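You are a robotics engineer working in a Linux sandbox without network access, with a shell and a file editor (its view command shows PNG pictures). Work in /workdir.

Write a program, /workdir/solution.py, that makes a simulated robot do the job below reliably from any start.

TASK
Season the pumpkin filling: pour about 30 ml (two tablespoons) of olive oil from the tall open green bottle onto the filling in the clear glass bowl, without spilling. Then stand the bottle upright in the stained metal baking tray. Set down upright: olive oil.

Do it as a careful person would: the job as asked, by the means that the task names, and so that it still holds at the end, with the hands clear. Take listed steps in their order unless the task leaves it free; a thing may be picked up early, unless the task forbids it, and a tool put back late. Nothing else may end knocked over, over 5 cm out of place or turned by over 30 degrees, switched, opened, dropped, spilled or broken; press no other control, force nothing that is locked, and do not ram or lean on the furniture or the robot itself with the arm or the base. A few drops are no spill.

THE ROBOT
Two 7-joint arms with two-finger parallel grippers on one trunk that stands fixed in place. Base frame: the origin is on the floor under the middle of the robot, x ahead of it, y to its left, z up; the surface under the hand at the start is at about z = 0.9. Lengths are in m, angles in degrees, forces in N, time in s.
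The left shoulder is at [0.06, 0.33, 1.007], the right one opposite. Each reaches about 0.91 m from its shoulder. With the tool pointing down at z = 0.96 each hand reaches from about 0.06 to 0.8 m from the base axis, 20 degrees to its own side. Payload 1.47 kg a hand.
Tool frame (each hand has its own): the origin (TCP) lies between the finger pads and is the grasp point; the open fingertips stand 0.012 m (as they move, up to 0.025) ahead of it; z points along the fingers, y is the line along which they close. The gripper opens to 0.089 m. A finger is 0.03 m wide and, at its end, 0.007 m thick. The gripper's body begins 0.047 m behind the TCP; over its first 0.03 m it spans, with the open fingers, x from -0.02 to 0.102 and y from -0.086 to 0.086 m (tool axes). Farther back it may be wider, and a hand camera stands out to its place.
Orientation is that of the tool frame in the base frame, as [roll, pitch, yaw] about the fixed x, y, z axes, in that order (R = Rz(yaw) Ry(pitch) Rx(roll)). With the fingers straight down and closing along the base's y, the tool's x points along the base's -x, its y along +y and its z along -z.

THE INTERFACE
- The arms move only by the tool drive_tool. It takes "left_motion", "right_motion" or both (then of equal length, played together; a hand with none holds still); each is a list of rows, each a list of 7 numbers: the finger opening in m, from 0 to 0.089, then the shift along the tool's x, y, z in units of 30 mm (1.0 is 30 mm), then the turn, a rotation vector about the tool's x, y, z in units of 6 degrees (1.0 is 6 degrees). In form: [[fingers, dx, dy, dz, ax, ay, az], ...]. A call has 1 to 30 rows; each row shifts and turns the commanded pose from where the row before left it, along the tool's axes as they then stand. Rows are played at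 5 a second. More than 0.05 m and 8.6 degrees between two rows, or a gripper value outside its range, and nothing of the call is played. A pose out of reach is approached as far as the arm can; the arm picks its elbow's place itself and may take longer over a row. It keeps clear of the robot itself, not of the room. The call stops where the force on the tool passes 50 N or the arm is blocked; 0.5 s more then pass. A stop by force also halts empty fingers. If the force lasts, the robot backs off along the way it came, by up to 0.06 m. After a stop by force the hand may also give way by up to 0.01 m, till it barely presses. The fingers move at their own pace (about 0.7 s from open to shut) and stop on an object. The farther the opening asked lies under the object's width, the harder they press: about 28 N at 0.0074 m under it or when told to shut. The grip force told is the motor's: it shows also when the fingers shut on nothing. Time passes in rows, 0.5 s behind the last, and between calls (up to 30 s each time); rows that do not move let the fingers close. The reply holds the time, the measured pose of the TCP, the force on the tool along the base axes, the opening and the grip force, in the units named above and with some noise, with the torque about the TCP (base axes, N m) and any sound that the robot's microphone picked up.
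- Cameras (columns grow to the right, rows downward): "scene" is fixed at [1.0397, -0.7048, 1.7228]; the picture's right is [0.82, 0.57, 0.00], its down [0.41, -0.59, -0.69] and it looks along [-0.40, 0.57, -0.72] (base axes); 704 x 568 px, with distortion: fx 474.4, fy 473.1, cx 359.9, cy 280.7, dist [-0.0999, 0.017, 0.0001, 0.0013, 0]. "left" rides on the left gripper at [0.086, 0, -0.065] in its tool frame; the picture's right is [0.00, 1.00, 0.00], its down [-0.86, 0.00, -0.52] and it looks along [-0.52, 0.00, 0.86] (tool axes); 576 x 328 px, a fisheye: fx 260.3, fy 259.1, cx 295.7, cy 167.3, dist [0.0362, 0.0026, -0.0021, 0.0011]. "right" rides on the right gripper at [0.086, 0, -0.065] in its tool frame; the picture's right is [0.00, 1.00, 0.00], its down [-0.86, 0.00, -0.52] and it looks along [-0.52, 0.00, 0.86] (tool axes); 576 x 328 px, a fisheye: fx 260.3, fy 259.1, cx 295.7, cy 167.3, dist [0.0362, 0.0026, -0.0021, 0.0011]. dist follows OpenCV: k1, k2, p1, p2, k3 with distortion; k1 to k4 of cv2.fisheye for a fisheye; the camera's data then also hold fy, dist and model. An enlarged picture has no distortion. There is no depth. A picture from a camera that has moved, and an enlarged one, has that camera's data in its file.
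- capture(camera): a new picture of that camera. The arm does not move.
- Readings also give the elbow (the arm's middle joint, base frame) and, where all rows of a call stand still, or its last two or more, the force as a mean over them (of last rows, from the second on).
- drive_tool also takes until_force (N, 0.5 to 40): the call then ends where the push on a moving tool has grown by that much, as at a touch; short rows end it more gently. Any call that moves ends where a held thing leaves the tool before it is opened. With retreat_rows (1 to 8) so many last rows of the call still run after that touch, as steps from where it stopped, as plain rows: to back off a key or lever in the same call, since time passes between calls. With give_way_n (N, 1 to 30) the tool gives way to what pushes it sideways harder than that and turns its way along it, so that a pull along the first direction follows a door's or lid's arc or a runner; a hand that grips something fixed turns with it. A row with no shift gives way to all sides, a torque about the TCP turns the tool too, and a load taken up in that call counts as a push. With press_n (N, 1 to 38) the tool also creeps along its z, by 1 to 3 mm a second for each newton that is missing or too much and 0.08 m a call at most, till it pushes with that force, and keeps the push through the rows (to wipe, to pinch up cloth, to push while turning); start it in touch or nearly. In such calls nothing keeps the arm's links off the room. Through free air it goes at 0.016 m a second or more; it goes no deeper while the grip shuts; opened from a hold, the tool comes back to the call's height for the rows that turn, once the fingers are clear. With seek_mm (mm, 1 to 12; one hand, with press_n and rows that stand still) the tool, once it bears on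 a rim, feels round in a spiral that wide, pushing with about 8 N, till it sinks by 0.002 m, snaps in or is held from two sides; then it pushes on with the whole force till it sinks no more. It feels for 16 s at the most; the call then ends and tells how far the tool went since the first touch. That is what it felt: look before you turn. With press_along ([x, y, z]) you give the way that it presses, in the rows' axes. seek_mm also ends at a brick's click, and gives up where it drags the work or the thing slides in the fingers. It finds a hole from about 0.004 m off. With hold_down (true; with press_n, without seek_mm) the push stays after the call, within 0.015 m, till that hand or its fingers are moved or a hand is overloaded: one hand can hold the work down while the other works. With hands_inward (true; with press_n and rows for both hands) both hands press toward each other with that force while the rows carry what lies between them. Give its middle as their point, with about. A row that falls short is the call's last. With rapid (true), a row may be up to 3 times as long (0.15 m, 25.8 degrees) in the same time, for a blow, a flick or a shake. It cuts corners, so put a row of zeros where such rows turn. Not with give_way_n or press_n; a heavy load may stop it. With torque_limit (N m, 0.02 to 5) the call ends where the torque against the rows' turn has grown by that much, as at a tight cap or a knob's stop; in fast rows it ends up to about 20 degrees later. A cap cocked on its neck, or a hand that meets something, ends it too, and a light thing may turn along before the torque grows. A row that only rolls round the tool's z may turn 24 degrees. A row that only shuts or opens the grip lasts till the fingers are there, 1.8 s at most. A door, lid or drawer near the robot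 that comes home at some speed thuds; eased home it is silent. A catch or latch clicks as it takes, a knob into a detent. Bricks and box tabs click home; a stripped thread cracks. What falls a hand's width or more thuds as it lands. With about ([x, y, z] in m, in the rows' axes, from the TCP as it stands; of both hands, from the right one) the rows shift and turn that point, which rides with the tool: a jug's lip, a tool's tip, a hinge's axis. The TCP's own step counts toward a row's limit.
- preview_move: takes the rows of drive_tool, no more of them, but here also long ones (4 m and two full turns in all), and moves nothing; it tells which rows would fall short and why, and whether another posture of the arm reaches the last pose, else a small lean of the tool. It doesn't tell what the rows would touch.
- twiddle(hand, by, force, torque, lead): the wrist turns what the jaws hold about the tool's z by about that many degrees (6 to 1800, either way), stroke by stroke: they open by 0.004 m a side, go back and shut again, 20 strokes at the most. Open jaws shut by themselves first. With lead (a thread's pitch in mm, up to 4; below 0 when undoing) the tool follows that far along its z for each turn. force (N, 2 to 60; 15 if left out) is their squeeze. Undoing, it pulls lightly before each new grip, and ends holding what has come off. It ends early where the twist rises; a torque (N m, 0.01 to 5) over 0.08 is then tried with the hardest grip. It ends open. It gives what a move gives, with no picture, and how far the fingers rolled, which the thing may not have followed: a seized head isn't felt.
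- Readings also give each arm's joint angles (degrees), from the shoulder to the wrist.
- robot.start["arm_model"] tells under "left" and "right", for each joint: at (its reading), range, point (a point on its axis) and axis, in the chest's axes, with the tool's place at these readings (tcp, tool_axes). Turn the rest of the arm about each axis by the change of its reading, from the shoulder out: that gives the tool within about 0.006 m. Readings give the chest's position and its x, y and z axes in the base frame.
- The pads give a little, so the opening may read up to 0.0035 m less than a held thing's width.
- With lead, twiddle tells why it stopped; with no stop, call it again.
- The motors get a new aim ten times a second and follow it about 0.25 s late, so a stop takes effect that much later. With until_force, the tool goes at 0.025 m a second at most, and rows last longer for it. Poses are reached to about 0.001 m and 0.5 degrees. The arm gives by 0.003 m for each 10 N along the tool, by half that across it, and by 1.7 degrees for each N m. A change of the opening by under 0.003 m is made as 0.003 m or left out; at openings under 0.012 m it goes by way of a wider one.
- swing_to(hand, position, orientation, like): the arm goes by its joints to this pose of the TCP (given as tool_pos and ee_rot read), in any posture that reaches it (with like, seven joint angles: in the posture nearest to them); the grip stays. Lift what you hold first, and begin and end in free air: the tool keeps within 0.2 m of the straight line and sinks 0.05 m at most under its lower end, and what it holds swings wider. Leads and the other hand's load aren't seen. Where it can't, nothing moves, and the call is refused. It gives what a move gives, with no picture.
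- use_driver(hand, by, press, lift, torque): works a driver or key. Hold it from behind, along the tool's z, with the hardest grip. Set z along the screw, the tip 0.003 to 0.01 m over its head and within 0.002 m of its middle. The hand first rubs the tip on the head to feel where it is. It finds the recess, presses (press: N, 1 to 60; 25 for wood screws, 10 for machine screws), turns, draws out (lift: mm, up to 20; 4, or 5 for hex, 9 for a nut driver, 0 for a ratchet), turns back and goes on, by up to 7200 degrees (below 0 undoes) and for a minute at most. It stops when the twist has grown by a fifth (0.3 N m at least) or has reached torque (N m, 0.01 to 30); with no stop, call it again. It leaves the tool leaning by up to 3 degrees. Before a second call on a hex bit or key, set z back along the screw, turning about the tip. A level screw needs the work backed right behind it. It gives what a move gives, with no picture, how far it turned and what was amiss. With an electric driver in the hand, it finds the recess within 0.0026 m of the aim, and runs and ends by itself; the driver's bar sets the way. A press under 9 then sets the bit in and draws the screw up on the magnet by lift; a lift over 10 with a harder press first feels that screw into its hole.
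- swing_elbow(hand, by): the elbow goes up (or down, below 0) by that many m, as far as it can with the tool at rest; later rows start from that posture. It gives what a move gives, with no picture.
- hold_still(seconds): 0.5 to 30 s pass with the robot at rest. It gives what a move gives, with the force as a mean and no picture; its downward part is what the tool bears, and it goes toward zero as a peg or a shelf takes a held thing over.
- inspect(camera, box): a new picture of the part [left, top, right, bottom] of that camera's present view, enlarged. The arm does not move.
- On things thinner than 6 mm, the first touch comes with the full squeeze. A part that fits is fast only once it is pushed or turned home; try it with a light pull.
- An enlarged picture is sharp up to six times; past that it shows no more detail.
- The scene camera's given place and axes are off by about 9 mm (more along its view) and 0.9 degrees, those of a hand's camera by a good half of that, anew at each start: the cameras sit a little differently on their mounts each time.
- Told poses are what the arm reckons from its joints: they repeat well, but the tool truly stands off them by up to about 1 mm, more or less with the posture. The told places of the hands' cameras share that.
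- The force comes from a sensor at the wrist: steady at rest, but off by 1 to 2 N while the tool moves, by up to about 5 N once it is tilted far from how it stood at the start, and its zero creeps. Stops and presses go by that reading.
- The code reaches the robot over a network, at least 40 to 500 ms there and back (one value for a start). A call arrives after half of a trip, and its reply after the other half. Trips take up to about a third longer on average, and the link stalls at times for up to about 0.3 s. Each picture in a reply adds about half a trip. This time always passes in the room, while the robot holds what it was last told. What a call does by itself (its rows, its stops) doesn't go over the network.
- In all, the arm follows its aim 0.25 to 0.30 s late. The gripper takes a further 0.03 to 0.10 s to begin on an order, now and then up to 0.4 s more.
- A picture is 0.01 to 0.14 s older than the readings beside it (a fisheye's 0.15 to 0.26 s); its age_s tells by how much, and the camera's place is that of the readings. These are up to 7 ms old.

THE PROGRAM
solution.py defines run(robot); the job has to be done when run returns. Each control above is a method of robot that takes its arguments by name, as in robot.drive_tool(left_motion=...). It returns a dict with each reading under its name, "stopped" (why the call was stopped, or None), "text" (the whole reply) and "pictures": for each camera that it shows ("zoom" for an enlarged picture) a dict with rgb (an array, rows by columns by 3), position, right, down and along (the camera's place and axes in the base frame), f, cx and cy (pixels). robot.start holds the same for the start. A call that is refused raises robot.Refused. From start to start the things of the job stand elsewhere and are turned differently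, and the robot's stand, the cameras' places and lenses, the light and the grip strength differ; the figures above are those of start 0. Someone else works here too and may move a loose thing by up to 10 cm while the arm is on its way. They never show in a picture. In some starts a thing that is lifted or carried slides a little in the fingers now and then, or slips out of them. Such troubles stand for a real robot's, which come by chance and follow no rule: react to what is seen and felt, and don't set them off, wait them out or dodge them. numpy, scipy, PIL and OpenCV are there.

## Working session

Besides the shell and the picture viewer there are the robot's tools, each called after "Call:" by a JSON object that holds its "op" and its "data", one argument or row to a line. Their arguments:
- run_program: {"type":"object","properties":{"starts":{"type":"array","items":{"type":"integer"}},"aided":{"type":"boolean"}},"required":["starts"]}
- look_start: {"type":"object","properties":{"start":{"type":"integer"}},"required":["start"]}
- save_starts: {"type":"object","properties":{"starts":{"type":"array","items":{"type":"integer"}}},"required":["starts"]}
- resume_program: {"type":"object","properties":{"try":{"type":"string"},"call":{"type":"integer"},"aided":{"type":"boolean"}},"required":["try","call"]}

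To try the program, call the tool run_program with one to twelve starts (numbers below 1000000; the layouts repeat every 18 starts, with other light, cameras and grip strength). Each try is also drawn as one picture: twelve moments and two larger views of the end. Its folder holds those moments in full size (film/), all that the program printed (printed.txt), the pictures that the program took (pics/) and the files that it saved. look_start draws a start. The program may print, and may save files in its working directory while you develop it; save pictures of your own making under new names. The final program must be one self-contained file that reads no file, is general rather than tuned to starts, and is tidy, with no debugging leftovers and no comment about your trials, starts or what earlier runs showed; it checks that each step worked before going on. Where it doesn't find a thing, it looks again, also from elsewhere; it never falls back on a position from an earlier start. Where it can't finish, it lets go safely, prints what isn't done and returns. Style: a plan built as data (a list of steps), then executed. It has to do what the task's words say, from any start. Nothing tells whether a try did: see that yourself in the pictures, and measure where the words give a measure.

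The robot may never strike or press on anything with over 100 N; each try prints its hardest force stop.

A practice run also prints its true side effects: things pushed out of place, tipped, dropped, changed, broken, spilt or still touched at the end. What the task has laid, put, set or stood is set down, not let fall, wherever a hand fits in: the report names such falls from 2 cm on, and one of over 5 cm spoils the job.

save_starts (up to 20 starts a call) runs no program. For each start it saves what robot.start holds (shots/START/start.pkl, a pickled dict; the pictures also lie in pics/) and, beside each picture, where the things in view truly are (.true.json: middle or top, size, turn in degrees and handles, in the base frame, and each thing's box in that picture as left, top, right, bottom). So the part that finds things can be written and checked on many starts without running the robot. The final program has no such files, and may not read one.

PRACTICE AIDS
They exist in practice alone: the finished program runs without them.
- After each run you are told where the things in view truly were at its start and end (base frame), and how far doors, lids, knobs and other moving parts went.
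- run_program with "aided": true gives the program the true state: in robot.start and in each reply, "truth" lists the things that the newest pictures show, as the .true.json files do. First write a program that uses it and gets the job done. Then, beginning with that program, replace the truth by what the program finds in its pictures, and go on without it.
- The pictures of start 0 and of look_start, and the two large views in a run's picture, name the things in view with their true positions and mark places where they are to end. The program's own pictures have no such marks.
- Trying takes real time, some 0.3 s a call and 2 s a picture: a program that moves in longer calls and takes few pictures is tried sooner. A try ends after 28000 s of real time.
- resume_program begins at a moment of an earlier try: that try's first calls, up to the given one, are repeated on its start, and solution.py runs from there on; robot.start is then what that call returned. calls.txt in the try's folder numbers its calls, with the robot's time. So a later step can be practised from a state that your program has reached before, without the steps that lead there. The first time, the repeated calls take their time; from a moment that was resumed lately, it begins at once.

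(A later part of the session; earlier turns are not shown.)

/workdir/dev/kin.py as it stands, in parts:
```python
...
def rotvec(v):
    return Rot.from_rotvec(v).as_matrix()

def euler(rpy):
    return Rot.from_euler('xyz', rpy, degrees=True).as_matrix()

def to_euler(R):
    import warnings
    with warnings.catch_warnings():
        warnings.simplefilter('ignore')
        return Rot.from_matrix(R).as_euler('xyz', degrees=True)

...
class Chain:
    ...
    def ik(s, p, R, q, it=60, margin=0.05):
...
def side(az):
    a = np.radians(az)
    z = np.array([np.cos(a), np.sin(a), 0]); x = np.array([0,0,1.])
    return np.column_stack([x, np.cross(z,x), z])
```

```bash
cd /workdir/runs/002_start0; ls -R . | head -40; head -c 5500 printed.txt | cut -c1-900; cat calls.txt
```

```text
.:
calls.txt
film
film.png
pics
printed.txt
solution.py

./film:
00_0s.png
01_5s.png
02_11s.png
03_11s.png
04_17s.png
05_22s.png
06_28s.png
07_39s.png
08_50s.png
09_50s.png
10_60s.png
11_64s.png

./pics:
000_left.json
000_left.png
000_right.json
000_right.png
000_scene.json
000_scene.png
021_zoom.json
021_zoom.png
023_zoom.json
023_zoom.png
024_left.json
024_left.png
[{'name': 'olive oil bottle', 'centre': [0.439, 0.095, 1.044], 'size': [0.062, 0.062, 0.288], 'yaw': 38.0, 'tilt': 0, 'foot_top_z': [0.9, 1.188]}, {'name': 'glass mixing bowl', 'centre': [0.752, 0.102, 0.951], 'size': [0.226, 0.226, 0.101], 'yaw': -90.0, 'tilt': 0, 'foot_top_z': [0.9, 1.001]}, {'name': 'baking tray', 'top': [0.739, -0.26, 0.902], 'size': [0.408, 0.278], 'yaw': -89.0}, {'name': 'lid', 'centre': [0.45, -0.3, 0.91], 'size': [0.033, 0.033, 0.02], 'yaw': -90.0, 'tilt': 0, 'foot_top_z': [0.9, 0.92]}]
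0.5 1.2 [0.0, 0.1, 0.0] [-0.02, 0.0, 0.0] [-0.1, 0.0, -0.1]
0.5 2.4 [0.0, 0.0, -0.1] [0.0, 0.0, 0.0] [0.0, -0.1, 0.0]
2 5.2 [0.1, -0.1, 0.0] [0.01, 0.01, 0.0] [0.1, 0.0, -0.1]
2 8.0 [0.0, 0.0, 0.0] [0.0, 0.0, 0.0] [0.1, -0.1, -0.1]
2 10.8 [0.0, 0.0, 0.0] [0.0, 0.0, 0.0] [-0.1, -0.1, -0.1]
5 16.6 [-0.1, 0.0, -0.1] [0.0, -0.01, 0.0] [0.0, -0.2, -0.1]
5 22.3 [0.0, -0.1, -0.1] [0.02, -0.01, 0.0] [0.1, -0.2, 0.0]
5 28.1 [0.0, 0.1, 0.0] [-0.01, 0.0, 0.0] [0.1, -0.1, 0.0]
10 38.9 [0.0, -0.1, 0.0] [0.02, 0.0, 0.0] [0.2, -0.1, -0.2]
10 49.6 [0.0, 0.1, 0.0] [-0.01, 0.0, 0.0] [0.2, -0.1, -0.1]
10 60.4 [0.1, 0.0, -0.1] [0.0, 0.01, 0.0] [0.0, 0.0, -0.1]
time: 60.4
left_tool_pos: [0.2912, 0.134, 1.2884]
left_ee_rot: [180.0, 0.0, 180.0]
left_wrist_force: [0.0, 0.0, -0.1]
left_mean force: [0.01, -0.06, -0.11]
left_moment: [-0.01, -0.01, 0.0]
left_finger_gap: 0.0888
left_grip_force: 0.0
left_joint angles: [41.2, -17.1, -0.6, 78.3, -0.2, 118.8, -139.4]
left_elbow: [0.0332, 0.3543, 1.3019]
right_tool_pos: [0.3519, -0.1718, 1.2614]
right_ee_rot: [180.0, 0.0, 180.0]
right_wrist_force: [0.1, 0.0, -0.1]
right_mean force: [0.01, 0.04, -0.05]
right_moment: [0.0, 0.01, 0.0]
right_finger_gap: 0.0888
right_grip_force: 0.0
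right_joint angles: [71.9, -19.4, -29.4, 82.5, -10.3, 114.1, -140.4]
right_elbow: [0.068, -0.3891, 1.299]
chest position: [-0.0001, 0.0001, 1.007]
chest axes: [[1.0, 0.0, 0.0], [0.0, 1.0, 0.0], [0.0, 0.0, 1.0]]
['stopped', 'text', 'time', 'left_tool_pos', 'left_ee_rot', 'left_wrist_force', 'left_mean force', 'left_moment', 'left_finger_gap', 'left_grip_force', 'left_joint angles', 'left_elbow', 'right_tool_pos', 'right_ee_rot', 'right_wrist_force', 'right_mean force', 'right_moment', 'right_finger_gap', 'right_grip_force', 'right_joint angles', 'right_elbow', 'chest position', 'chest axes', 'truth', 'pictures']
{'stopped': None, 'text': 'right hand would fall short: row 2, 3 (row 2: the arm is stretched; short by 0.0 m and 88.0 degrees; another posture of the arm reaches the last pose)', 'right hand would fall short': 'row 2, 3 (row 2: the arm is stretched; short by 0.0 m and 88.0 degrees; another posture of the arm reaches the last pose)', 'truth': [{'name': 'olive oil bottle', 'centre': [0.439, 0.095, 1.044], 'size': [0.062, 0.062, 0.288], 'yaw': 38.0, 'tilt': 0, 'foot_top_z': [0.9, 1.188]}, {'name': 'glass mixing bowl', 'centre': [0.752, 0.102, 0.951], 'size': [0.226, 0.226, 0.101], 'yaw': -90.0, 'tilt': 0, 'foot_top_z': [0.9, 1.001]}, {'name': 'baking tray', 'top': [0.739, -0.26, 0.902], 'size': [0.408, 0.278], 'yaw': -89.0}, {'name': 'lid', 'centre': [0.45, -0.3, 0.91], 'size': [0.033, 0.033, 0.02], 'yaw': -90.0, 'tilt': 0, 'foot_top_z': [0.9, 0.92]}], 'pictures': {}}
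4.65 times; it has an f, cx and cy of its own
{'position': array([ 1.0397, -0.7048,  1.7228]), 'right': array([0.8191, 0.5736, 0.    ]), 'down': array([ 0.4128, -0.5895, -0.6943]), 'along': array([-0.3983,  0.5687, -0.7196]), 'f': 2206.5, 'cx': 422.7, 'cy': 736.2, 'age_s': 0.074, 'rgb': (570, 704, 3)}
time: 62.6
left_tool_pos: [0.2912, 0.1331, 1.3686]
left_ee_rot: [-179.8, 0.2, -180.0]
left_wrist_force: [-0.3, -0.1, -0.6]
left_moment: [0.0, -0.07, 0.0]
left_finger_gap: 0.0888
left_grip_force: 0.1
left_joint angles: [40.7, 9.9, -0.6, 23.7, 0.2, 146.2, -139.7]
left_elbow: [0.1381, 0.2641, 1.287]
left hand out of reach, approached as far as the arm can: row 3 (row 3: the arm is stretched; short by 0.011 m and 0.0 degrees)
right_tool_pos: [0.3519, -0.1724, 1.3518]
right_ee_rot: [179.9, 0.2, -180.0]
right_wrist_force: [0.0, -0.4, -0.2]
right_moment: [0.05, 0.02, -0.01]
right_finger_gap: 0.0888
right_grip_force: 0.1
right_joint angles: [61.8, 7.0, -43.5, 36.9, 7.2, 137.5, -156.1]
right_elbow: [0.1269, -0.282, 1.293]
left joints allow a turn about the tool's z of: [30.0, -320.0]
right joints allow a turn about the tool's z of: [350.0, -20.0]
chest position: [-0.0001, -0.0001, 1.007]
chest axes: [[1.0, 0.0, 0.0], [0.0, 1.0, 0.0002], [0.0, -0.0002, 1.0]]
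dict_keys([])
2.17 times; it has an f, cx and cy of its own
{'position': array([ 0.2657, -0.1727,  1.4152]), 'right': array([8.0e-04, 1.0e+00, 1.4e-03]), 'down': array([ 0.8556, -0.0014,  0.5176]), 'along': array([ 5.176e-01,  7.000e-04, -8.556e-01]), 'f': 564.9, 'cx': -189.2, 'cy': 312.7, 'age_s': 0.23, 'rgb': (576, 576, 3)}
taken [{'name': 'olive oil bottle', 'centre': [0.439, 0.095, 1.044], 'size': [0.062, 0.062, 0.288], 'yaw': 38.0, 'tilt': 0, 'foot_top_z': [0.9, 1.188]}, {'name': 'glass mixing bowl', 'centre': [0.752, 0.102, 0.951], 'size': [0.226, 0.226, 0.101], 'yaw': -90.0, 'tilt': 0, 'foot_top_z': [0.9, 1.001]}, {'name': 'baking tray', 'top': [0.739, -0.26, 0.902], 'size': [0.408, 0.278], 'yaw': -89.0}]
['Refused', '__class__', '__delattr__', '__dict__', '__dir__', '__doc__', '__eq__', '__firstlineno__', '__format__', '__ge__', '__getattr__', '__getattribute__', '__getstate__', '__gt__', '__hash__', '__init__', '__init_subclass__', '__le__', '__lt__', '__module__', '__ne__', '__new
1 1.2 s hold_still
2 2.4 s hold_still
3 5.2 s hold_still
4 8.0 s hold_still
5 10.8 s hold_still
6 16.6 s hold_still
7 22.3 s hold_still
8 28.1 s hold_still
9 38.9 s hold_still
10 49.6 s hold_still
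11 60.4 s hold_still
12 60.7 s preview_move
13 61.0 s inspect
14 62.6 s drive_tool
15 62.9 s inspect
16 63.3 s capture
```

View /workdir/runs/002_start0/pics/021_zoom.png

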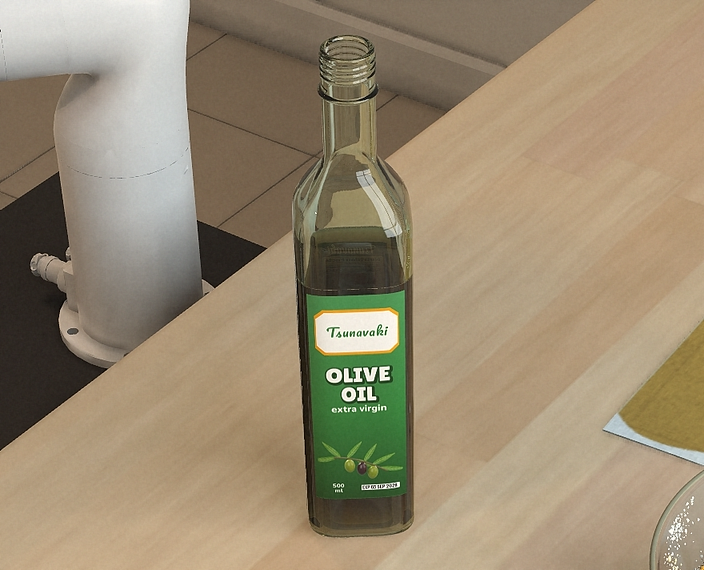

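View /workdir/runs/002_start0/pics/023_zoom.png

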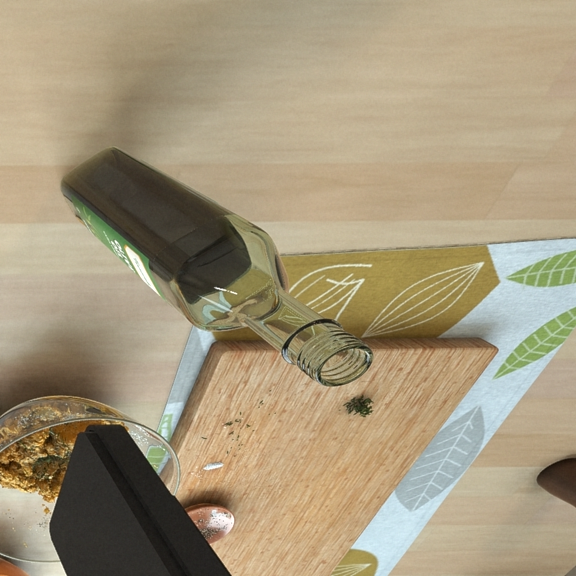

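```bash
cd /workdir; cat > dev/lib.py <<'EOF'
import pickle
class Bot:
    def __init__(s, robot):
        s.r=robot; s.now=dict(robot.start); s.log=[]; s.grip={'left':0.089,'right':0.089}
    def call(s,name,tag='',**k):
        r=getattr(s.r,name)(**k)
        s.now.update({a:b for a,b in r.items() if a!='pictures'})
        s.log.append((name,tag,k,r,{a:b for a,b in s.now.items() if a!='pictures'}))
        if r.get('stopped'): print('STOPPED',name,tag,r['stopped'])
        for key in r:
            if 'reach' in key or 'sound' in key or 'short' in key: print('  note',key,r[key])
        return r
    def save(s):
        pickle.dump(s.log,open('log.pkl','wb'))
    def pose(s,h):
        return np.array(s.now[h+'_tool_pos']), euler(s.now[h+'_ee_rot'])
    def q(s,h): return np.radians(s.now[h+'_joint angles'])
    def path(s,h,poses,tag='',**k):
        p,R=s.pose(h); rows=[]
        for p2,R2 in poses:
            rows.append([s.grip[h],*(R.T@(p2-p)/0.03),*(Rot.from_matrix(R.T@R2).as_rotvec(degrees=True)/6)])
            p,R=p2,R2
        rows=[[float(x) for x in r] for r in rows]
        for i in range(0,len(rows),30):
            r=s.call('drive_tool',tag,**{h+'_motion':rows[i:i+30]},**k)
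            if r['stopped']: break
        return r
    def move(s,h,p2,R2=None,step=0.025,turn=5,tag='',**k):
        p,R=s.pose(h); p2=np.array(p2,float)
        if R2 is None: R2=R
        w=Rot.from_matrix(R2@R.T).as_rotvec()
        n=int(max(1,np.ceil(np.linalg.norm(p2-p)/step),np.ceil(np.degrees(np.linalg.norm(w))/turn)))
        r=s.path(h,[(p+(p2-p)*t,rotvec(w*t)@R) for t in np.arange(1,n+1)/n],tag,**k)
        s.show(h,tag); return r
    def show(s,h,tag=''):
        n=s.now
        print(tag,n['time'],n[h+'_tool_pos'],n[h+'_ee_rot'],n[h+'_joint angles'],n[h+'_wrist_force'],n[h+'_moment'],n[h+'_finger_gap'],n[h+'_grip_force'])
    def fingers(s,h,g):
        s.grip[h]=g
        return s.call('drive_tool','grip',**{h+'_motion':[[g,0,0,0,0,0,0]]})
    def swing(s,h,p,R,like):
        r=s.call('swing_to','swing',hand=h,position=[float(x) for x in p],orientation=[float(x) for x in to_euler(R)],like=[float(x) for x in np.degrees(like)])
        s.show(h,'swing'); return r
    def weigh(s,h,t=2,tag=''):
        r=s.call('hold_still',tag,seconds=t)
        print('  weigh',tag,r['time'],r[h+'_mean force'],r[h+'_moment'])
        return r[h+'_mean force']

def project(cam,P):
    import cv2
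    P=np.atleast_2d(P)-cam['position']
    x,y,z=P@cam['right'],P@cam['down'],P@cam['along']
    m=cam.get('model')
    if m=='fisheye':
        r=np.hypot(x,y); th=np.arctan2(r,z); k=cam['dist']; t2=th*th
        s=th*(1+t2*(k[0]+t2*(k[1]+t2*(k[2]+t2*k[3]))))/np.maximum(r,1e-9)
        a,b=x*s,y*s
    else:
        a,b=x/z,y/z
        if m=='radial':
            k1,k2,p1,p2,k3=cam['dist']; r2=a*a+b*b; g=1+r2*(k1+r2*(k2+r2*k3))
            a,b=a*g+2*p1*a*b+p2*(r2+2*a*a), b*g+p1*(r2+2*b*b)+2*p2*a*b
    return np.stack([cam['cx']+cam['f']*a,cam['cy']+cam.get('fy',cam['f'])*b],-1)

def look_pose(eye,target,up=(0,0,1)):
    """tool pose that puts the hand camera at eye looking at target"""
    a=np.array(target,float)-eye; a/=np.linalg.norm(a)
    r=np.cross(a,up); r/=np.linalg.norm(r); d=np.cross(a,r)
    C=np.column_stack([r,d,a])
    Ct=np.column_stack([[0,1,0],[-0.856,0,-0.517],[-0.517,0,0.856]])
    R=Rot.from_matrix(C@Ct.T).as_matrix()
    return np.array(eye)-R@np.array([0.086,0,-0.065]),R

def box_about(cam,P,half):
    u,v=project(cam,P)[0]
    H,W=cam['rgb'].shape[:2]
    return [int(max(0,u-half)),int(max(0,v-half)),int(min(W,u+half)),int(min(H,v+half))]
def truth(r,name):
    return [t for t in r['truth'] if t['name']==name][0]
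EOF
cat > dev/e1.py <<'EOF'
def run(robot):
    b=Bot(robot)
    try: go(b,robot)
    finally: b.save()
def go(b,robot):
    S=robot.start; h='right'
    bt=truth(S,'olive oil bottle'); bowl=np.array(truth(S,'glass mixing bowl')['centre']); tray=np.array(truth(S,'baking tray')['top'])
    B=np.array(bt['centre']); az=(bt['yaw']-45)%90+45
    c=Chain(S,h); cl=Chain(S,'left')
    for hh in ('left','right'):
        p,R=b.pose(hh); b.move(hh,[p[0],p[1],1.32],tag='up')
    b.move('left',[0.35,0.35,1.3],tag='away')
    R=side(az); G=np.array([B[0],B[1],1.03]); pre=G-R[:,2]*0.09
    hi=pre+[0,0,0.25]
    q=c.ik(hi,R,np.radians([20,6,-3,100,100,90,-140])); print(np.degrees(q))
    b.swing(h,hi,R,q)
    b.call('capture',camera=h)
    b.move(h,pre+[0,0,0.12],R,tag='down')
    r=b.call('capture',camera=h)
    b.move(h,pre,R,tag='down')
    r=b.call('capture',camera=h); print(truth(r,'olive oil bottle'))
    b.weigh(h,2,'empty')
    b.move(h,G,R,step=0.015,tag='in')
    b.fingers(h,0.0); b.show(h,'grip')
    r=b.call('capture',camera=h)
    b.move(h,G+[0,0,0.03],R,step=0.01,tag='lift')
    b.weigh(h,2,'held')
    r=b.call('capture',camera=h)
    R=side(90)
    def tilt(a,zl):
        Rt=R@rotvec([0,0,np.radians(a)])
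        lip=np.array([bowl[0]-0.015,bowl[1],zl])
        return lip-Rt@np.array([0.158,0.012,0]),Rt
    W=np.array([bowl[0]-0.2,bowl[1],1.08])
    b.move(h,W,R,tag='carry')
    p,Rl=look_pose(np.array([bowl[0]-0.12,bowl[1]+0.3,1.17]),[bowl[0]-0.1,bowl[1],1.07])
    q=cl.ik(p,Rl,b.q('left')); 
    if q is None: q=cl.ik(p,Rl,np.radians([0,6,0,100,100,90,-140]))
    print(p,q)
    b.swing('left',p,Rl,q)
    b.call('capture',camera='left')
    b.weigh(h,3,'upright')
    zl=lambda a: np.interp(a,[0,60,75],[1.238,1.12,1.06])
    def to(a0,a1,st=3):
        n=int(np.ceil(abs(a1-a0)/st))
        out=[]
        for a in np.linspace(a0,a1,n+1)[1:]:
            p,Rt=tilt(a,zl(a))
            p[0]=min(p[0],np.interp(a,[0,60],[W[0],W[0]+0.05])) if a<60 else p[0]
            out.append((p,Rt))
        b.path(h,out); b.show(h,f'tilt {a1}')
    a=0
    for a1 in (40,60,66,70,73,76,78,80,82,84,86):
        to(a,a1); a=a1
        b.weigh(h,1,str(a))
        r=b.call('capture',str(a),camera='left')
        b.weigh(h,3,str(a))
        if a1 in (60,80): b.call('capture',camera=h)
        b.weigh(h,3,str(a))
    print(r['truth'])
    to(a,0)
    b.move(h,W,R)
    b.weigh(h,3,'upright')
    b.call('capture',camera='left');b.call('capture',camera=h)
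    R=side(60)
    b.move(h,[0.5,tray[1],1.09],R,tag='carry')
    b.move(h,[tray[0],tray[1],1.07],side(45),tag='carry')
    b.move(h,[tray[0],tray[1],1.02],step=0.005,until_force=4,tag='set')
    b.weigh(h,1)
    b.fingers(h,0.089)
    p,R=b.pose(h)
    b.move(h,p-R[:,2]*0.09,tag='back')
    b.call('capture',camera=h)
EOF
cat dev/kin.py dev/lib.py dev/e1.py > solution.py
```

```text
(no output)
```

Call:
{"op": "run_program", "data": {
  "starts": [4],
  "aided": true
}}

```text
start 4: the program ran to its end; ended at 176 s after 89 calls; force stops 0; side effects: none; picture: runs/003_start4/film.png
truly, at the start (base frame, m): olive oil bottle middle [0.434, -0.065, 1.044], turned 70.0 degrees; glass mixing bowl middle [0.703, 0.102, 0.951], turned -90.0 degrees; baking tray top [0.689, -0.26, 0.902], turned -89.0 degrees; lid middle [0.4, -0.3, 0.91], turned -90.0 degrees
truly, at the end (base frame, m): olive oil bottle middle [0.688, -0.262, 1.046], turned 44.0 degrees; glass mixing bowl middle [0.703, 0.102, 0.951], turned -90.0 degrees; baking tray top [0.689, -0.26, 0.902], turned -89.0 degrees; stained baking tray middle [0.689, -0.26, 0.912], turned -89.0 degrees; lid middle [0.4, -0.3, 0.91], turned -90.0 degrees; bamboo chopping board middle [0.775, 0.417, 0.912], turned -90.0 degrees; leaf print tea towel middle [0.755, 0.461, 0.901], its own corners [[0.443, 0.654, 0.901], [0.468, 0.234, 0.901], [1.067, 0.269, 0.901], [1.042, 0.688, 0.901]], 100% lying open; pumpkin filling middle [0.698, 0.101, 0.932]; wooden spice dish middle [0.833, 0.327, 0.932], turned -90.0 degrees; burnt pumpkin scrap middle [0.782, -0.126, 0.904], turned -90.0 degrees; piece of pasta dough middle [0.569, -0.58, 0.916]; piece of pasta dough middle [0.688, -0.595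, 0.917]; tablespoon middle [0.925, -0.26, 0.909], turned -86.0 degrees; egg middle [0.816, -0.618, 0.928], turned 107.0 degrees; piece of pasta dough middle [0.573, -0.683, 0.916]; fork middle [0.985, -0.27, 0.911], turned -93.0 degrees
, 'size': [0.408, 0.278], 'yaw': -89.0}, {'name': 'pumpkin filling', 'centre': [0.698, 0.101, 0.932], 'corners': [[0.778, 0.113, 0.935], [0.678, 0.182, 0.941], [0.623, 0.077, 0.941], [0.702, 0.013, 0.95]], 'top_z': 0.972}, {'name': 'bamboo chopping board', 'centre': [0.775, 0.417, 0.912], 'size': [0.3, 0.42, 0.022], 'yaw': -90.0, 'tilt': 0, 'foot_top_z': [0.901, 0.923]}, {'name': 'leaf print tea towel', 'centre': [0.755, 0.461, 0.901], 'corners': [[1.067, 0.269, 0.901], [1.042, 0.688, 0.901], [0.443, 0.654, 0.901], [0.468, 0.234, 0.901]], 'top_z': 0.901, 'own_corners': [[0.443, 0.654, 0.901], [0.468, 0.234, 0.901], [1.067, 0.269, 0.901], [1.042, 0.688, 0.901]], 'lies_open': 1.0}, {'name': 'wooden spice dish', 'centre': [0.833, 0.327, 0.932], 'size': [0.082, 0.08, 0.017], 'yaw': -90.0, 'tilt': 0, 'foot_top_z': [0.923, 0.94]}, {'name': 'burnt pumpkin scrap', 'centre': [0.782, -0.126, 0.904], 'size': [0.02, 0.021, 0.005], 'yaw': -90.0, 'tilt': 0, 'foot_top_z': [0.902, 0.907]}, {'name': 'stained baking tray', 'centre': [0.689, -0.26, 0.912], 'size': [0.452, 0.322, 0.025], 'yaw': -89.0, 'tilt': 0, 'foot_top_z': [0.9, 0.925]}, {'name': 'lid', 'centre': [0.4, -0.3, 0.91], 'size': [0.033, 0.033, 0.02], 'yaw': -90.0, 'tilt': 0, 'foot_top_z': [0.9, 0.92]}]
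tilt 0 157.4 [0.5025, 0.1019, 1.0798] [23.5, -90.0, -113.4] [26.3, 12.0, -0.8, 116.6, 106.7, 70.6, -131.5] [0.2, 0.2, -6.3] [-0.06, -0.06, 0.02] 0.0611 27.4
 158.3 [0.503, 0.1018, 1.0797] [-175.0, -90.0, 85.1] [26.2, 12.0, -0.8, 116.6, 106.7, 70.6, -131.5] [0.3, 0.2, -6.5] [-0.03, -0.05, 0.03] 0.0611 28.3
  weigh upright 162.0 [0.26, 0.02, -6.42] [-0.08, -0.04, 0.0]
carry 166.2 [0.4992, -0.2592, 1.0899] [35.7, -89.9, -155.6] [1.9, -15.3, -23.2, 144.7, 91.7, 79.2, -131.3] [0.2, 0.3, -6.2] [-0.03, -0.01, 0.03] 0.0611 27.2
carry 169.3 [0.6897, -0.2624, 1.0702] [-70.6, -89.8, -64.7] [6.9, 11.9, -17.4, 118.6, 116.6, 65.9, -134.4] [0.1, -0.1, -6.8] [0.02, -0.03, 0.02] 0.0611 28.3
STOPPED drive_tool set stopped in row 4 (right hand): the force on the tool changed by as much as was asked; the commanded pose now lies on the row's line, as far along as the tool got
set 170.8 [0.6893, -0.2619, 1.0636] [-0.9, -89.7, -134.5] [6.7, 12.5, -17.3, 119.0, 117.3, 66.6, -135.6] [0.9, -0.1, -3.0] [-0.02, -0.01, 0.04] 0.0611 27.6
  weigh  172.4 [0.62, -0.03, -3.62] [-0.02, 0.02, -0.01]
back 176.1 [0.6252, -0.3241, 1.0628] [-6.9, -89.7, -128.6] [1.2, 4.5, -22.0, 129.4, 108.9, 73.7, -135.9] [0.4, -0.6, 0.6] [-0.07, 0.03, 0.1] 0.0887 0.1
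```

```bash
cd /workdir/runs/003_start4; cut -c1-220 printed.txt; ls . pics | tr '\n' ' '
```

```text
up 1.5 [0.3525, 0.1705, 1.32] [-179.9, 0.1, -180.0] [69.5, -7.1, -33.8, 59.9, -4.8, 125.7, -147.0] [0.2, 0.4, -0.1] [-0.06, 0.02, -0.01] 0.0887 0.1
up 2.8 [0.3486, -0.1784, 1.3197] [179.9, 0.0, 180.0] [70.5, -8.9, -33.9, 61.3, -6.0, 125.8, -146.6] [0.0, -0.2, 0.2] [0.06, -0.02, -0.01] 0.0887 0.1
away 5.2 [0.3491, 0.3501, 1.2996] [-179.9, 0.0, 179.9] [65.8, -27.6, -36.8, 75.0, -19.9, 125.9, -159.8] [-0.2, 0.1, 0.6] [-0.03, -0.04, 0.0] 0.0887 0.0
[  8.07616115 -43.49147518  -9.04943254 140.17155129  86.58762974
  67.92675085 -97.54086826]
swing 7.9 [0.4033, -0.1497, 1.28] [-11.8, -89.8, -98.2] [8.9, -43.6, -9.5, 140.3, 86.6, 67.5, -97.7] [0.5, 0.0, 0.7] [-0.09, 0.01, 0.07] 0.0887 0.0
down 10.2 [0.4026, -0.1498, 1.149] [116.2, -89.9, 133.9] [9.7, -40.5, -13.3, 155.5, 91.0, 68.8, -117.7] [0.3, 0.3, 1.1] [-0.16, 0.02, 0.04] 0.0887 0.1
down 12.2 [0.4035, -0.1497, 1.031] [125.9, -89.7, 124.1] [11.0, -24.7, -18.9, 162.1, 95.3, 75.0, -140.4] [0.3, 0.0, 0.8] [-0.12, 0.01, 0.02] 0.0887 0.1
{'name': 'olive oil bottle', 'centre': [0.434, -0.065, 1.044], 'size': [0.062, 0.062, 0.288], 'yaw': 70.0, 'tilt': 0, 'foot_top_z': [0.9, 1.188]}
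  weigh empty 15.1 [0.19, -0.1, 0.86] [-0.1, -0.01, 0.04]
in 17.2 [0.4349, -0.0651, 1.03] [134.7, -90.0, 115.1] [20.2, -15.5, -8.7, 155.1, 114.3, 68.5, -145.1] [0.1, -0.5, 0.2] [-0.03, -0.02, 0.05] 0.0887 0.0
grip 19.1 [0.4349, -0.065, 1.03] [132.1, -90.0, 117.7] [20.2, -15.5, -8.7, 155.1, 114.3, 68.4, -145.1] [0.2, -0.2, 0.5] [-0.05, -0.05, -0.01] 0.0611 27.6
lift 21.4 [0.4338, -0.0654, 1.0593] [-66.3, -90.0, -43.5] [20.0, -20.2, -7.9, 154.2, 112.2, 65.7, -139.7] [0.6, 0.0, -6.6] [-0.05, -0.03, 0.08] 0.0611 27.8
  weigh held 24.1 [0.45, 0.02, -6.86] [-0.03, -0.03, 0.05]
carry 27.5 [0.5044, 0.1022, 1.0816] [-98.4, -89.7, 8.4] [26.3, 11.9, -0.8, 116.3, 106.5, 70.2, -130.7] [0.4, -0.4, -6.4] [-0.07, -0.06, 0.04] 0.0611 27.5
[0.58847835 0.31982469 1.10044279] [ 1.877339   -0.80550566 -2.07174937  1.74734549  1.04035062  1.54766551
 -2.07099249]
swing 29.9 [0.5885, 0.32, 1.1005] [-0.5, -77.2, 94.2] [105.3, -49.7, -114.3, 100.3, 56.1, 85.7, -117.1] [-3.3, 1.1, -3.0] [-0.37, 0.06, 0.48] 0.0887 0.2
  weigh upright 33.8 [0.0, -0.08, -6.8] [-0.03, -0.06, -0.03]
tilt 40 37.3 [0.536, 0.102, 1.0454] [-89.7, -50.2, -0.4] [23.5, 20.1, 0.3, 110.9, 106.4, 72.3, -93.9] [0.4, -0.3, -6.4] [-0.08, -0.33, 0.04] 0.0611 27.3
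  weigh 40 39.0 [0.26, -0.05, -6.68] [-0.04, -0.32, 0.04]
  weigh 40 42.9 [0.25, -0.02, -6.63] [-0.08, -0.32, 0.06]
  weigh 40 46.5 [0.26, -0.03, -6.58] [-0.05, -0.33, 0.04]
tilt 60 48.8 [0.5453, 0.102, 1.0513] [-90.2, -29.8, 0.0] [22.5, 20.9, 1.0, 108.7, 105.2, 71.8, -71.9] [0.5, 0.1, -6.4] [-0.07, -0.42, 0.06] 0.0611 27.2
  weigh 60 50.5 [0.5, -0.01, -6.52] [-0.07, -0.41, 0.07]
  weigh 60 54.4 [0.45, -0.03, -6.48] [-0.07, -0.42, 0.08]
  weigh 60 58.3 [0.5, -0.04, -6.51] [-0.06, -0.41, 0.1]
tilt 66 59.4 [0.5383, 0.1018, 1.0428] [-89.7, -23.9, -0.1] [22.2, 20.9, 1.6, 110.3, 105.9, 72.2, -67.8] [0.4, -0.1, -6.5] [-0.07, -0.44, 0.05] 0.0611 27.9
  weigh 66 61.0 [0.41, 0.02, -6.42] [-0.06, -0.44, 0.06]
  weigh 66 64.9 [0.37, 0.02, -6.41] [-0.06, -0.43, 0.02]
  weigh 66 68.6 [0.34, 0.02, -6.43] [-0.1, -0.44, 0.05]
tilt 70 69.7 [0.5355, 0.1021, 1.0374] [-90.2, -20.0, 0.0] [22.2, 20.8, 1.8, 111.1, 106.0, 71.8, -64.5] [0.4, -0.3, -6.7] [-0.03, -0.44, 0.06] 0.0611 28.1
  weigh 70 71.3 [0.43, -0.23, -6.69] [-0.05, -0.44, 0.06]
  weigh 70 75.2 [0.42, -0.25, -6.75] [-0.01, -0.44, 0.04]
  weigh 70 78.9 [0.42, -0.33, -6.75] [0.0, -0.44, 0.08]
tilt 73 79.8 [0.5336, 0.1016, 1.0327] [-89.8, -17.1, 0.4] [21.9, 21.4, 2.0, 111.2, 105.9, 72.7, -62.2] [0.1, -0.2, -6.4] [-0.08, -0.44, 0.0] 0.0611 27.4
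  weigh 73 81.5 [0.03, -0.13, -6.44] [-0.11, -0.44, 0.01]
  weigh 73 85.4 [0.04, -0.09, -6.47] [-0.06, -0.44, 0.01]
  weigh 73 89.0 [-0.01, -0.13, -6.5] [-0.09, -0.44, -0.03]
tilt 76 90.0 [0.5318, 0.1021, 1.0337] [-90.0, -13.7, -0.1] [22.0, 20.6, 2.3, 112.0, 106.4, 71.9, -59.1] [0.1, -0.1, -6.4] [-0.09, -0.44, 0.0] 0.0611 28.0
  weigh 76 91.6 [-0.09, -0.14, -6.38] [-0.07, -0.44, -0.03]
  weigh 76 95.5 [-0.14, -0.19, -6.34] [-0.09, -0.44, 0.0]
  weigh 76 99.2 [-0.09, -0.16, -6.35] [-0.12, -0.44, -0.04]
tilt 78 100.1 [0.5307, 0.1024, 1.0384] [-90.0, -12.1, -0.1] [22.0, 20.1, 2.4, 112.1, 106.3, 71.7, -57.1] [0.1, 0.1, -6.4] [-0.08, -0.45, -0.01] 0.0611 27.7
  weigh 78 101.7 [0.11, 0.06, -6.36] [-0.06, -0.45, 0.01]
  weigh 78 105.6 [0.1, 0.05, -6.38] [-0.12, -0.45, 0.0]
  weigh 78 109.3 [0.12, 0.04, -6.4] [-0.07, -0.44, 0.0]
tilt 80 111.0 [0.5302, 0.102, 1.044] [-90.1, -10.1, -0.1] [21.9, 19.3, 2.5, 112.1, 106.1, 71.4, -54.3] [0.3, 0.1, -6.9] [0.0, -0.44, 0.02] 0.0611 27.6
  weigh 80 112.7 [0.15, -0.02, -6.91] [0.01, -0.44, -0.01]
  weigh 80 116.6 [0.16, -0.03, -6.92] [0.01, -0.44, -0.01]
  weigh 80 120.5 [0.12, -0.04, -6.9] [-0.02, -0.44, 0.0]
tilt 82 121.4 [0.5291, 0.1017, 1.05] [-90.0, -7.8, -0.1] [21.8, 18.6, 2.6, 112.2, 105.9, 71.2, -51.4] [0.1, -0.2, -6.6] [-0.05, -0.42, 0.0] 0.0611 27.4
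  weigh 82 123.0 [-0.08, -0.24, -6.67] [-0.03, -0.43, -0.03]
  weigh 82 126.9 [-0.03, -0.2, -6.65] [-0.02, -0.42, -0.01]
  weigh 82 130.6 [0.01, -0.21, -6.64] [-0.06, -0.42, 0.0]
tilt 84 131.5 [0.5304, 0.102, 1.0554] [-89.8, -5.9, 0.0] [21.7, 18.5, 2.7, 111.7, 105.7, 71.3, -48.9] [0.0, -0.3, -7.1] [0.02, -0.41, -0.02] 0.0611 27.5
  weigh 84 133.2 [0.07, -0.54, -6.96] [0.03, -0.41, 0.0]
  weigh 84 137.1 [0.08, -0.49, -6.9] [-0.02, -0.4, 0.0]
  weigh 84 140.7 [0.09, -0.47, -6.84] [-0.03, -0.4, 0.0]
tilt 86 141.6 [0.5296, 0.1025, 1.0615] [-90.3, -4.0, 0.1] [21.8, 17.6, 2.8, 111.6, 105.1, 70.6, -46.0] [0.3, 0.0, -6.3] [-0.09, -0.39, 0.02] 0.0611 27.6
  weigh 86 143.3 [0.31, -0.12, -6.5] [-0.08, -0.4, 0.05]
  weigh 86 147.2 [0.33, -0.14, -6.39] [-0.05, -0.4, 0.01]
  weigh 86 150.8 [0.37, -0.16, -6.33] [-0.05, -0.39, 0.04]
[{'name': 'olive oil bottle', 'centre': [0.513, 0.101, 1.06], 'size': [0.062, 0.062, 0.288], 'yaw': 91.0, 'tilt': 86, 'foot_top_z': [1.019, 1.102]}, {'name': 'glass mixing bowl', 'centre': [0.703, 0.102, 0.951], 'size': 
tilt 0 157.4 [0.5025, 0.1019, 1.0798] [23.5, -90.0, -113.4] [26.3, 12.0, -0.8, 116.6, 106.7, 70.6, -131.5] [0.2, 0.2, -6.3] [-0.06, -0.06, 0.02] 0.0611 27.4
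 158.3 [0.503, 0.1018, 1.0797] [-175.0, -90.0, 85.1] [26.2, 12.0, -0.8, 116.6, 106.7, 70.6, -131.5] [0.3, 0.2, -6.5] [-0.03, -0.05, 0.03] 0.0611 28.3
  weigh upright 162.0 [0.26, 0.02, -6.42] [-0.08, -0.04, 0.0]
carry 166.2 [0.4992, -0.2592, 1.0899] [35.7, -89.9, -155.6] [1.9, -15.3, -23.2, 144.7, 91.7, 79.2, -131.3] [0.2, 0.3, -6.2] [-0.03, -0.01, 0.03] 0.0611 27.2
carry 169.3 [0.6897, -0.2624, 1.0702] [-70.6, -89.8, -64.7] [6.9, 11.9, -17.4, 118.6, 116.6, 65.9, -134.4] [0.1, -0.1, -6.8] [0.02, -0.03, 0.02] 0.0611 28.3
STOPPED drive_tool set stopped in row 4 (right hand): the force on the tool changed by as much as was asked; the commanded pose now lies on the row's line, as far along as the tool got
set 170.8 [0.6893, -0.2619, 1.0636] [-0.9, -89.7, -134.5] [6.7, 12.5, -17.3, 119.0, 117.3, 66.6, -135.6] [0.9, -0.1, -3.0] [-0.02, -0.01, 0.04] 0.0611 27.6
  weigh  172.4 [0.62, -0.03, -3.62] [-0.02, 0.02, -0.01]
back 176.1 [0.6252, -0.3241, 1.0628] [-6.9, -89.7, -128.6] [1.2, 4.5, -22.0, 129.4, 108.9, 73.7, -135.9] [0.4, -0.6, 0.6] [-0.07, 0.03, 0.1] 0.0887 0.1
.: calls.txt film film.png log.pkl pics printed.txt solution.py  pics: 000_left.json 000_left.png 000_right.json 000_right.png 000_scene.json 000_scene.png 006_right.json 006_right.png 009_right.json 009_right.png 011_right.json 011_right.png 016_right.json 016_right.png 020_right.json 020_right.png 024_left.json 024_left.png 029_left.json 029_left.png 036_left.json 036_left.png 039_right.json 039_right.png 044_left.json 044_left.png 051_left.json 051_left.png 057_left.json 057_left.png 064_left.json 064_left.png 070_left.json 070_left.png 077_left.json 077_left.png 079_right.json 079_right.png 084_left.json 084_left.png 090_left.json 090_left.png 096_left.json 096_left.png 104_left.json 104_left.png 105_right.json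 105_right.png 114_right.json 114_right.png 
```

View /workdir/runs/003_start4/film.png

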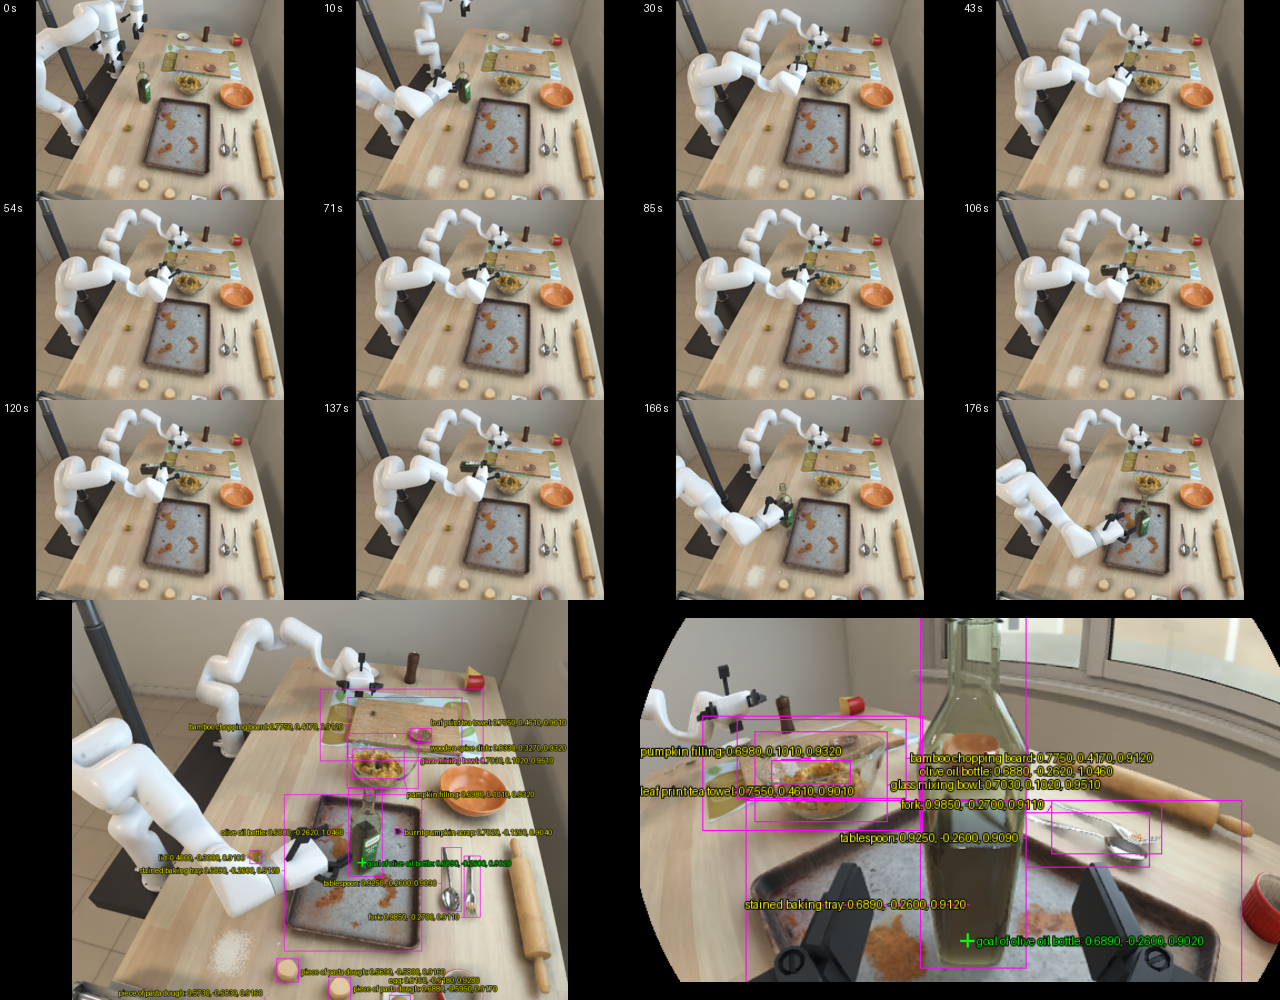

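```bash
cd /workdir; cat > dev/sheet.py <<'EOF'
import sys
from PIL import Image, ImageDraw
def sheet(files,out,cols=3,scale=1):
    ims=[Image.open(f).convert('RGB') if isinstance(f,str) else Image.fromarray(f) for f in files]
    w=int(max(i.width for i in ims)*scale);h=int(max(i.height for i in ims)*scale)
    rows=(len(ims)+cols-1)//cols
    W=Image.new('RGB',(w*cols,h*rows))
    for k,(i,f) in enumerate(zip(ims,files)):
        i=i.resize((int(i.width*scale),int(i.height*scale)),Image.LANCZOS)
        if isinstance(f,str): ImageDraw.Draw(i).text((5,5),f.split('/')[-1],fill=(255,0,255))
        W.paste(i,((k%cols)*w,(k//cols)*h))
    W.save(out)
if __name__=='__main__':
    sheet(sys.argv[4:],sys.argv[1],int(sys.argv[2]),float(sys.argv[3]))
EOF
P=runs/003_start4/pics; python3 dev/sheet.py pics/a.png 3 1 $P/00[69]_right.png $P/0[1-9]*_right.png $P/1*_right.png; python3 dev/sheet.py pics/b.png 3 1 $P/0{24,29,36,51,64,77,84,96}_left.png $P/1*_left.png
```

```text
(no output)
```

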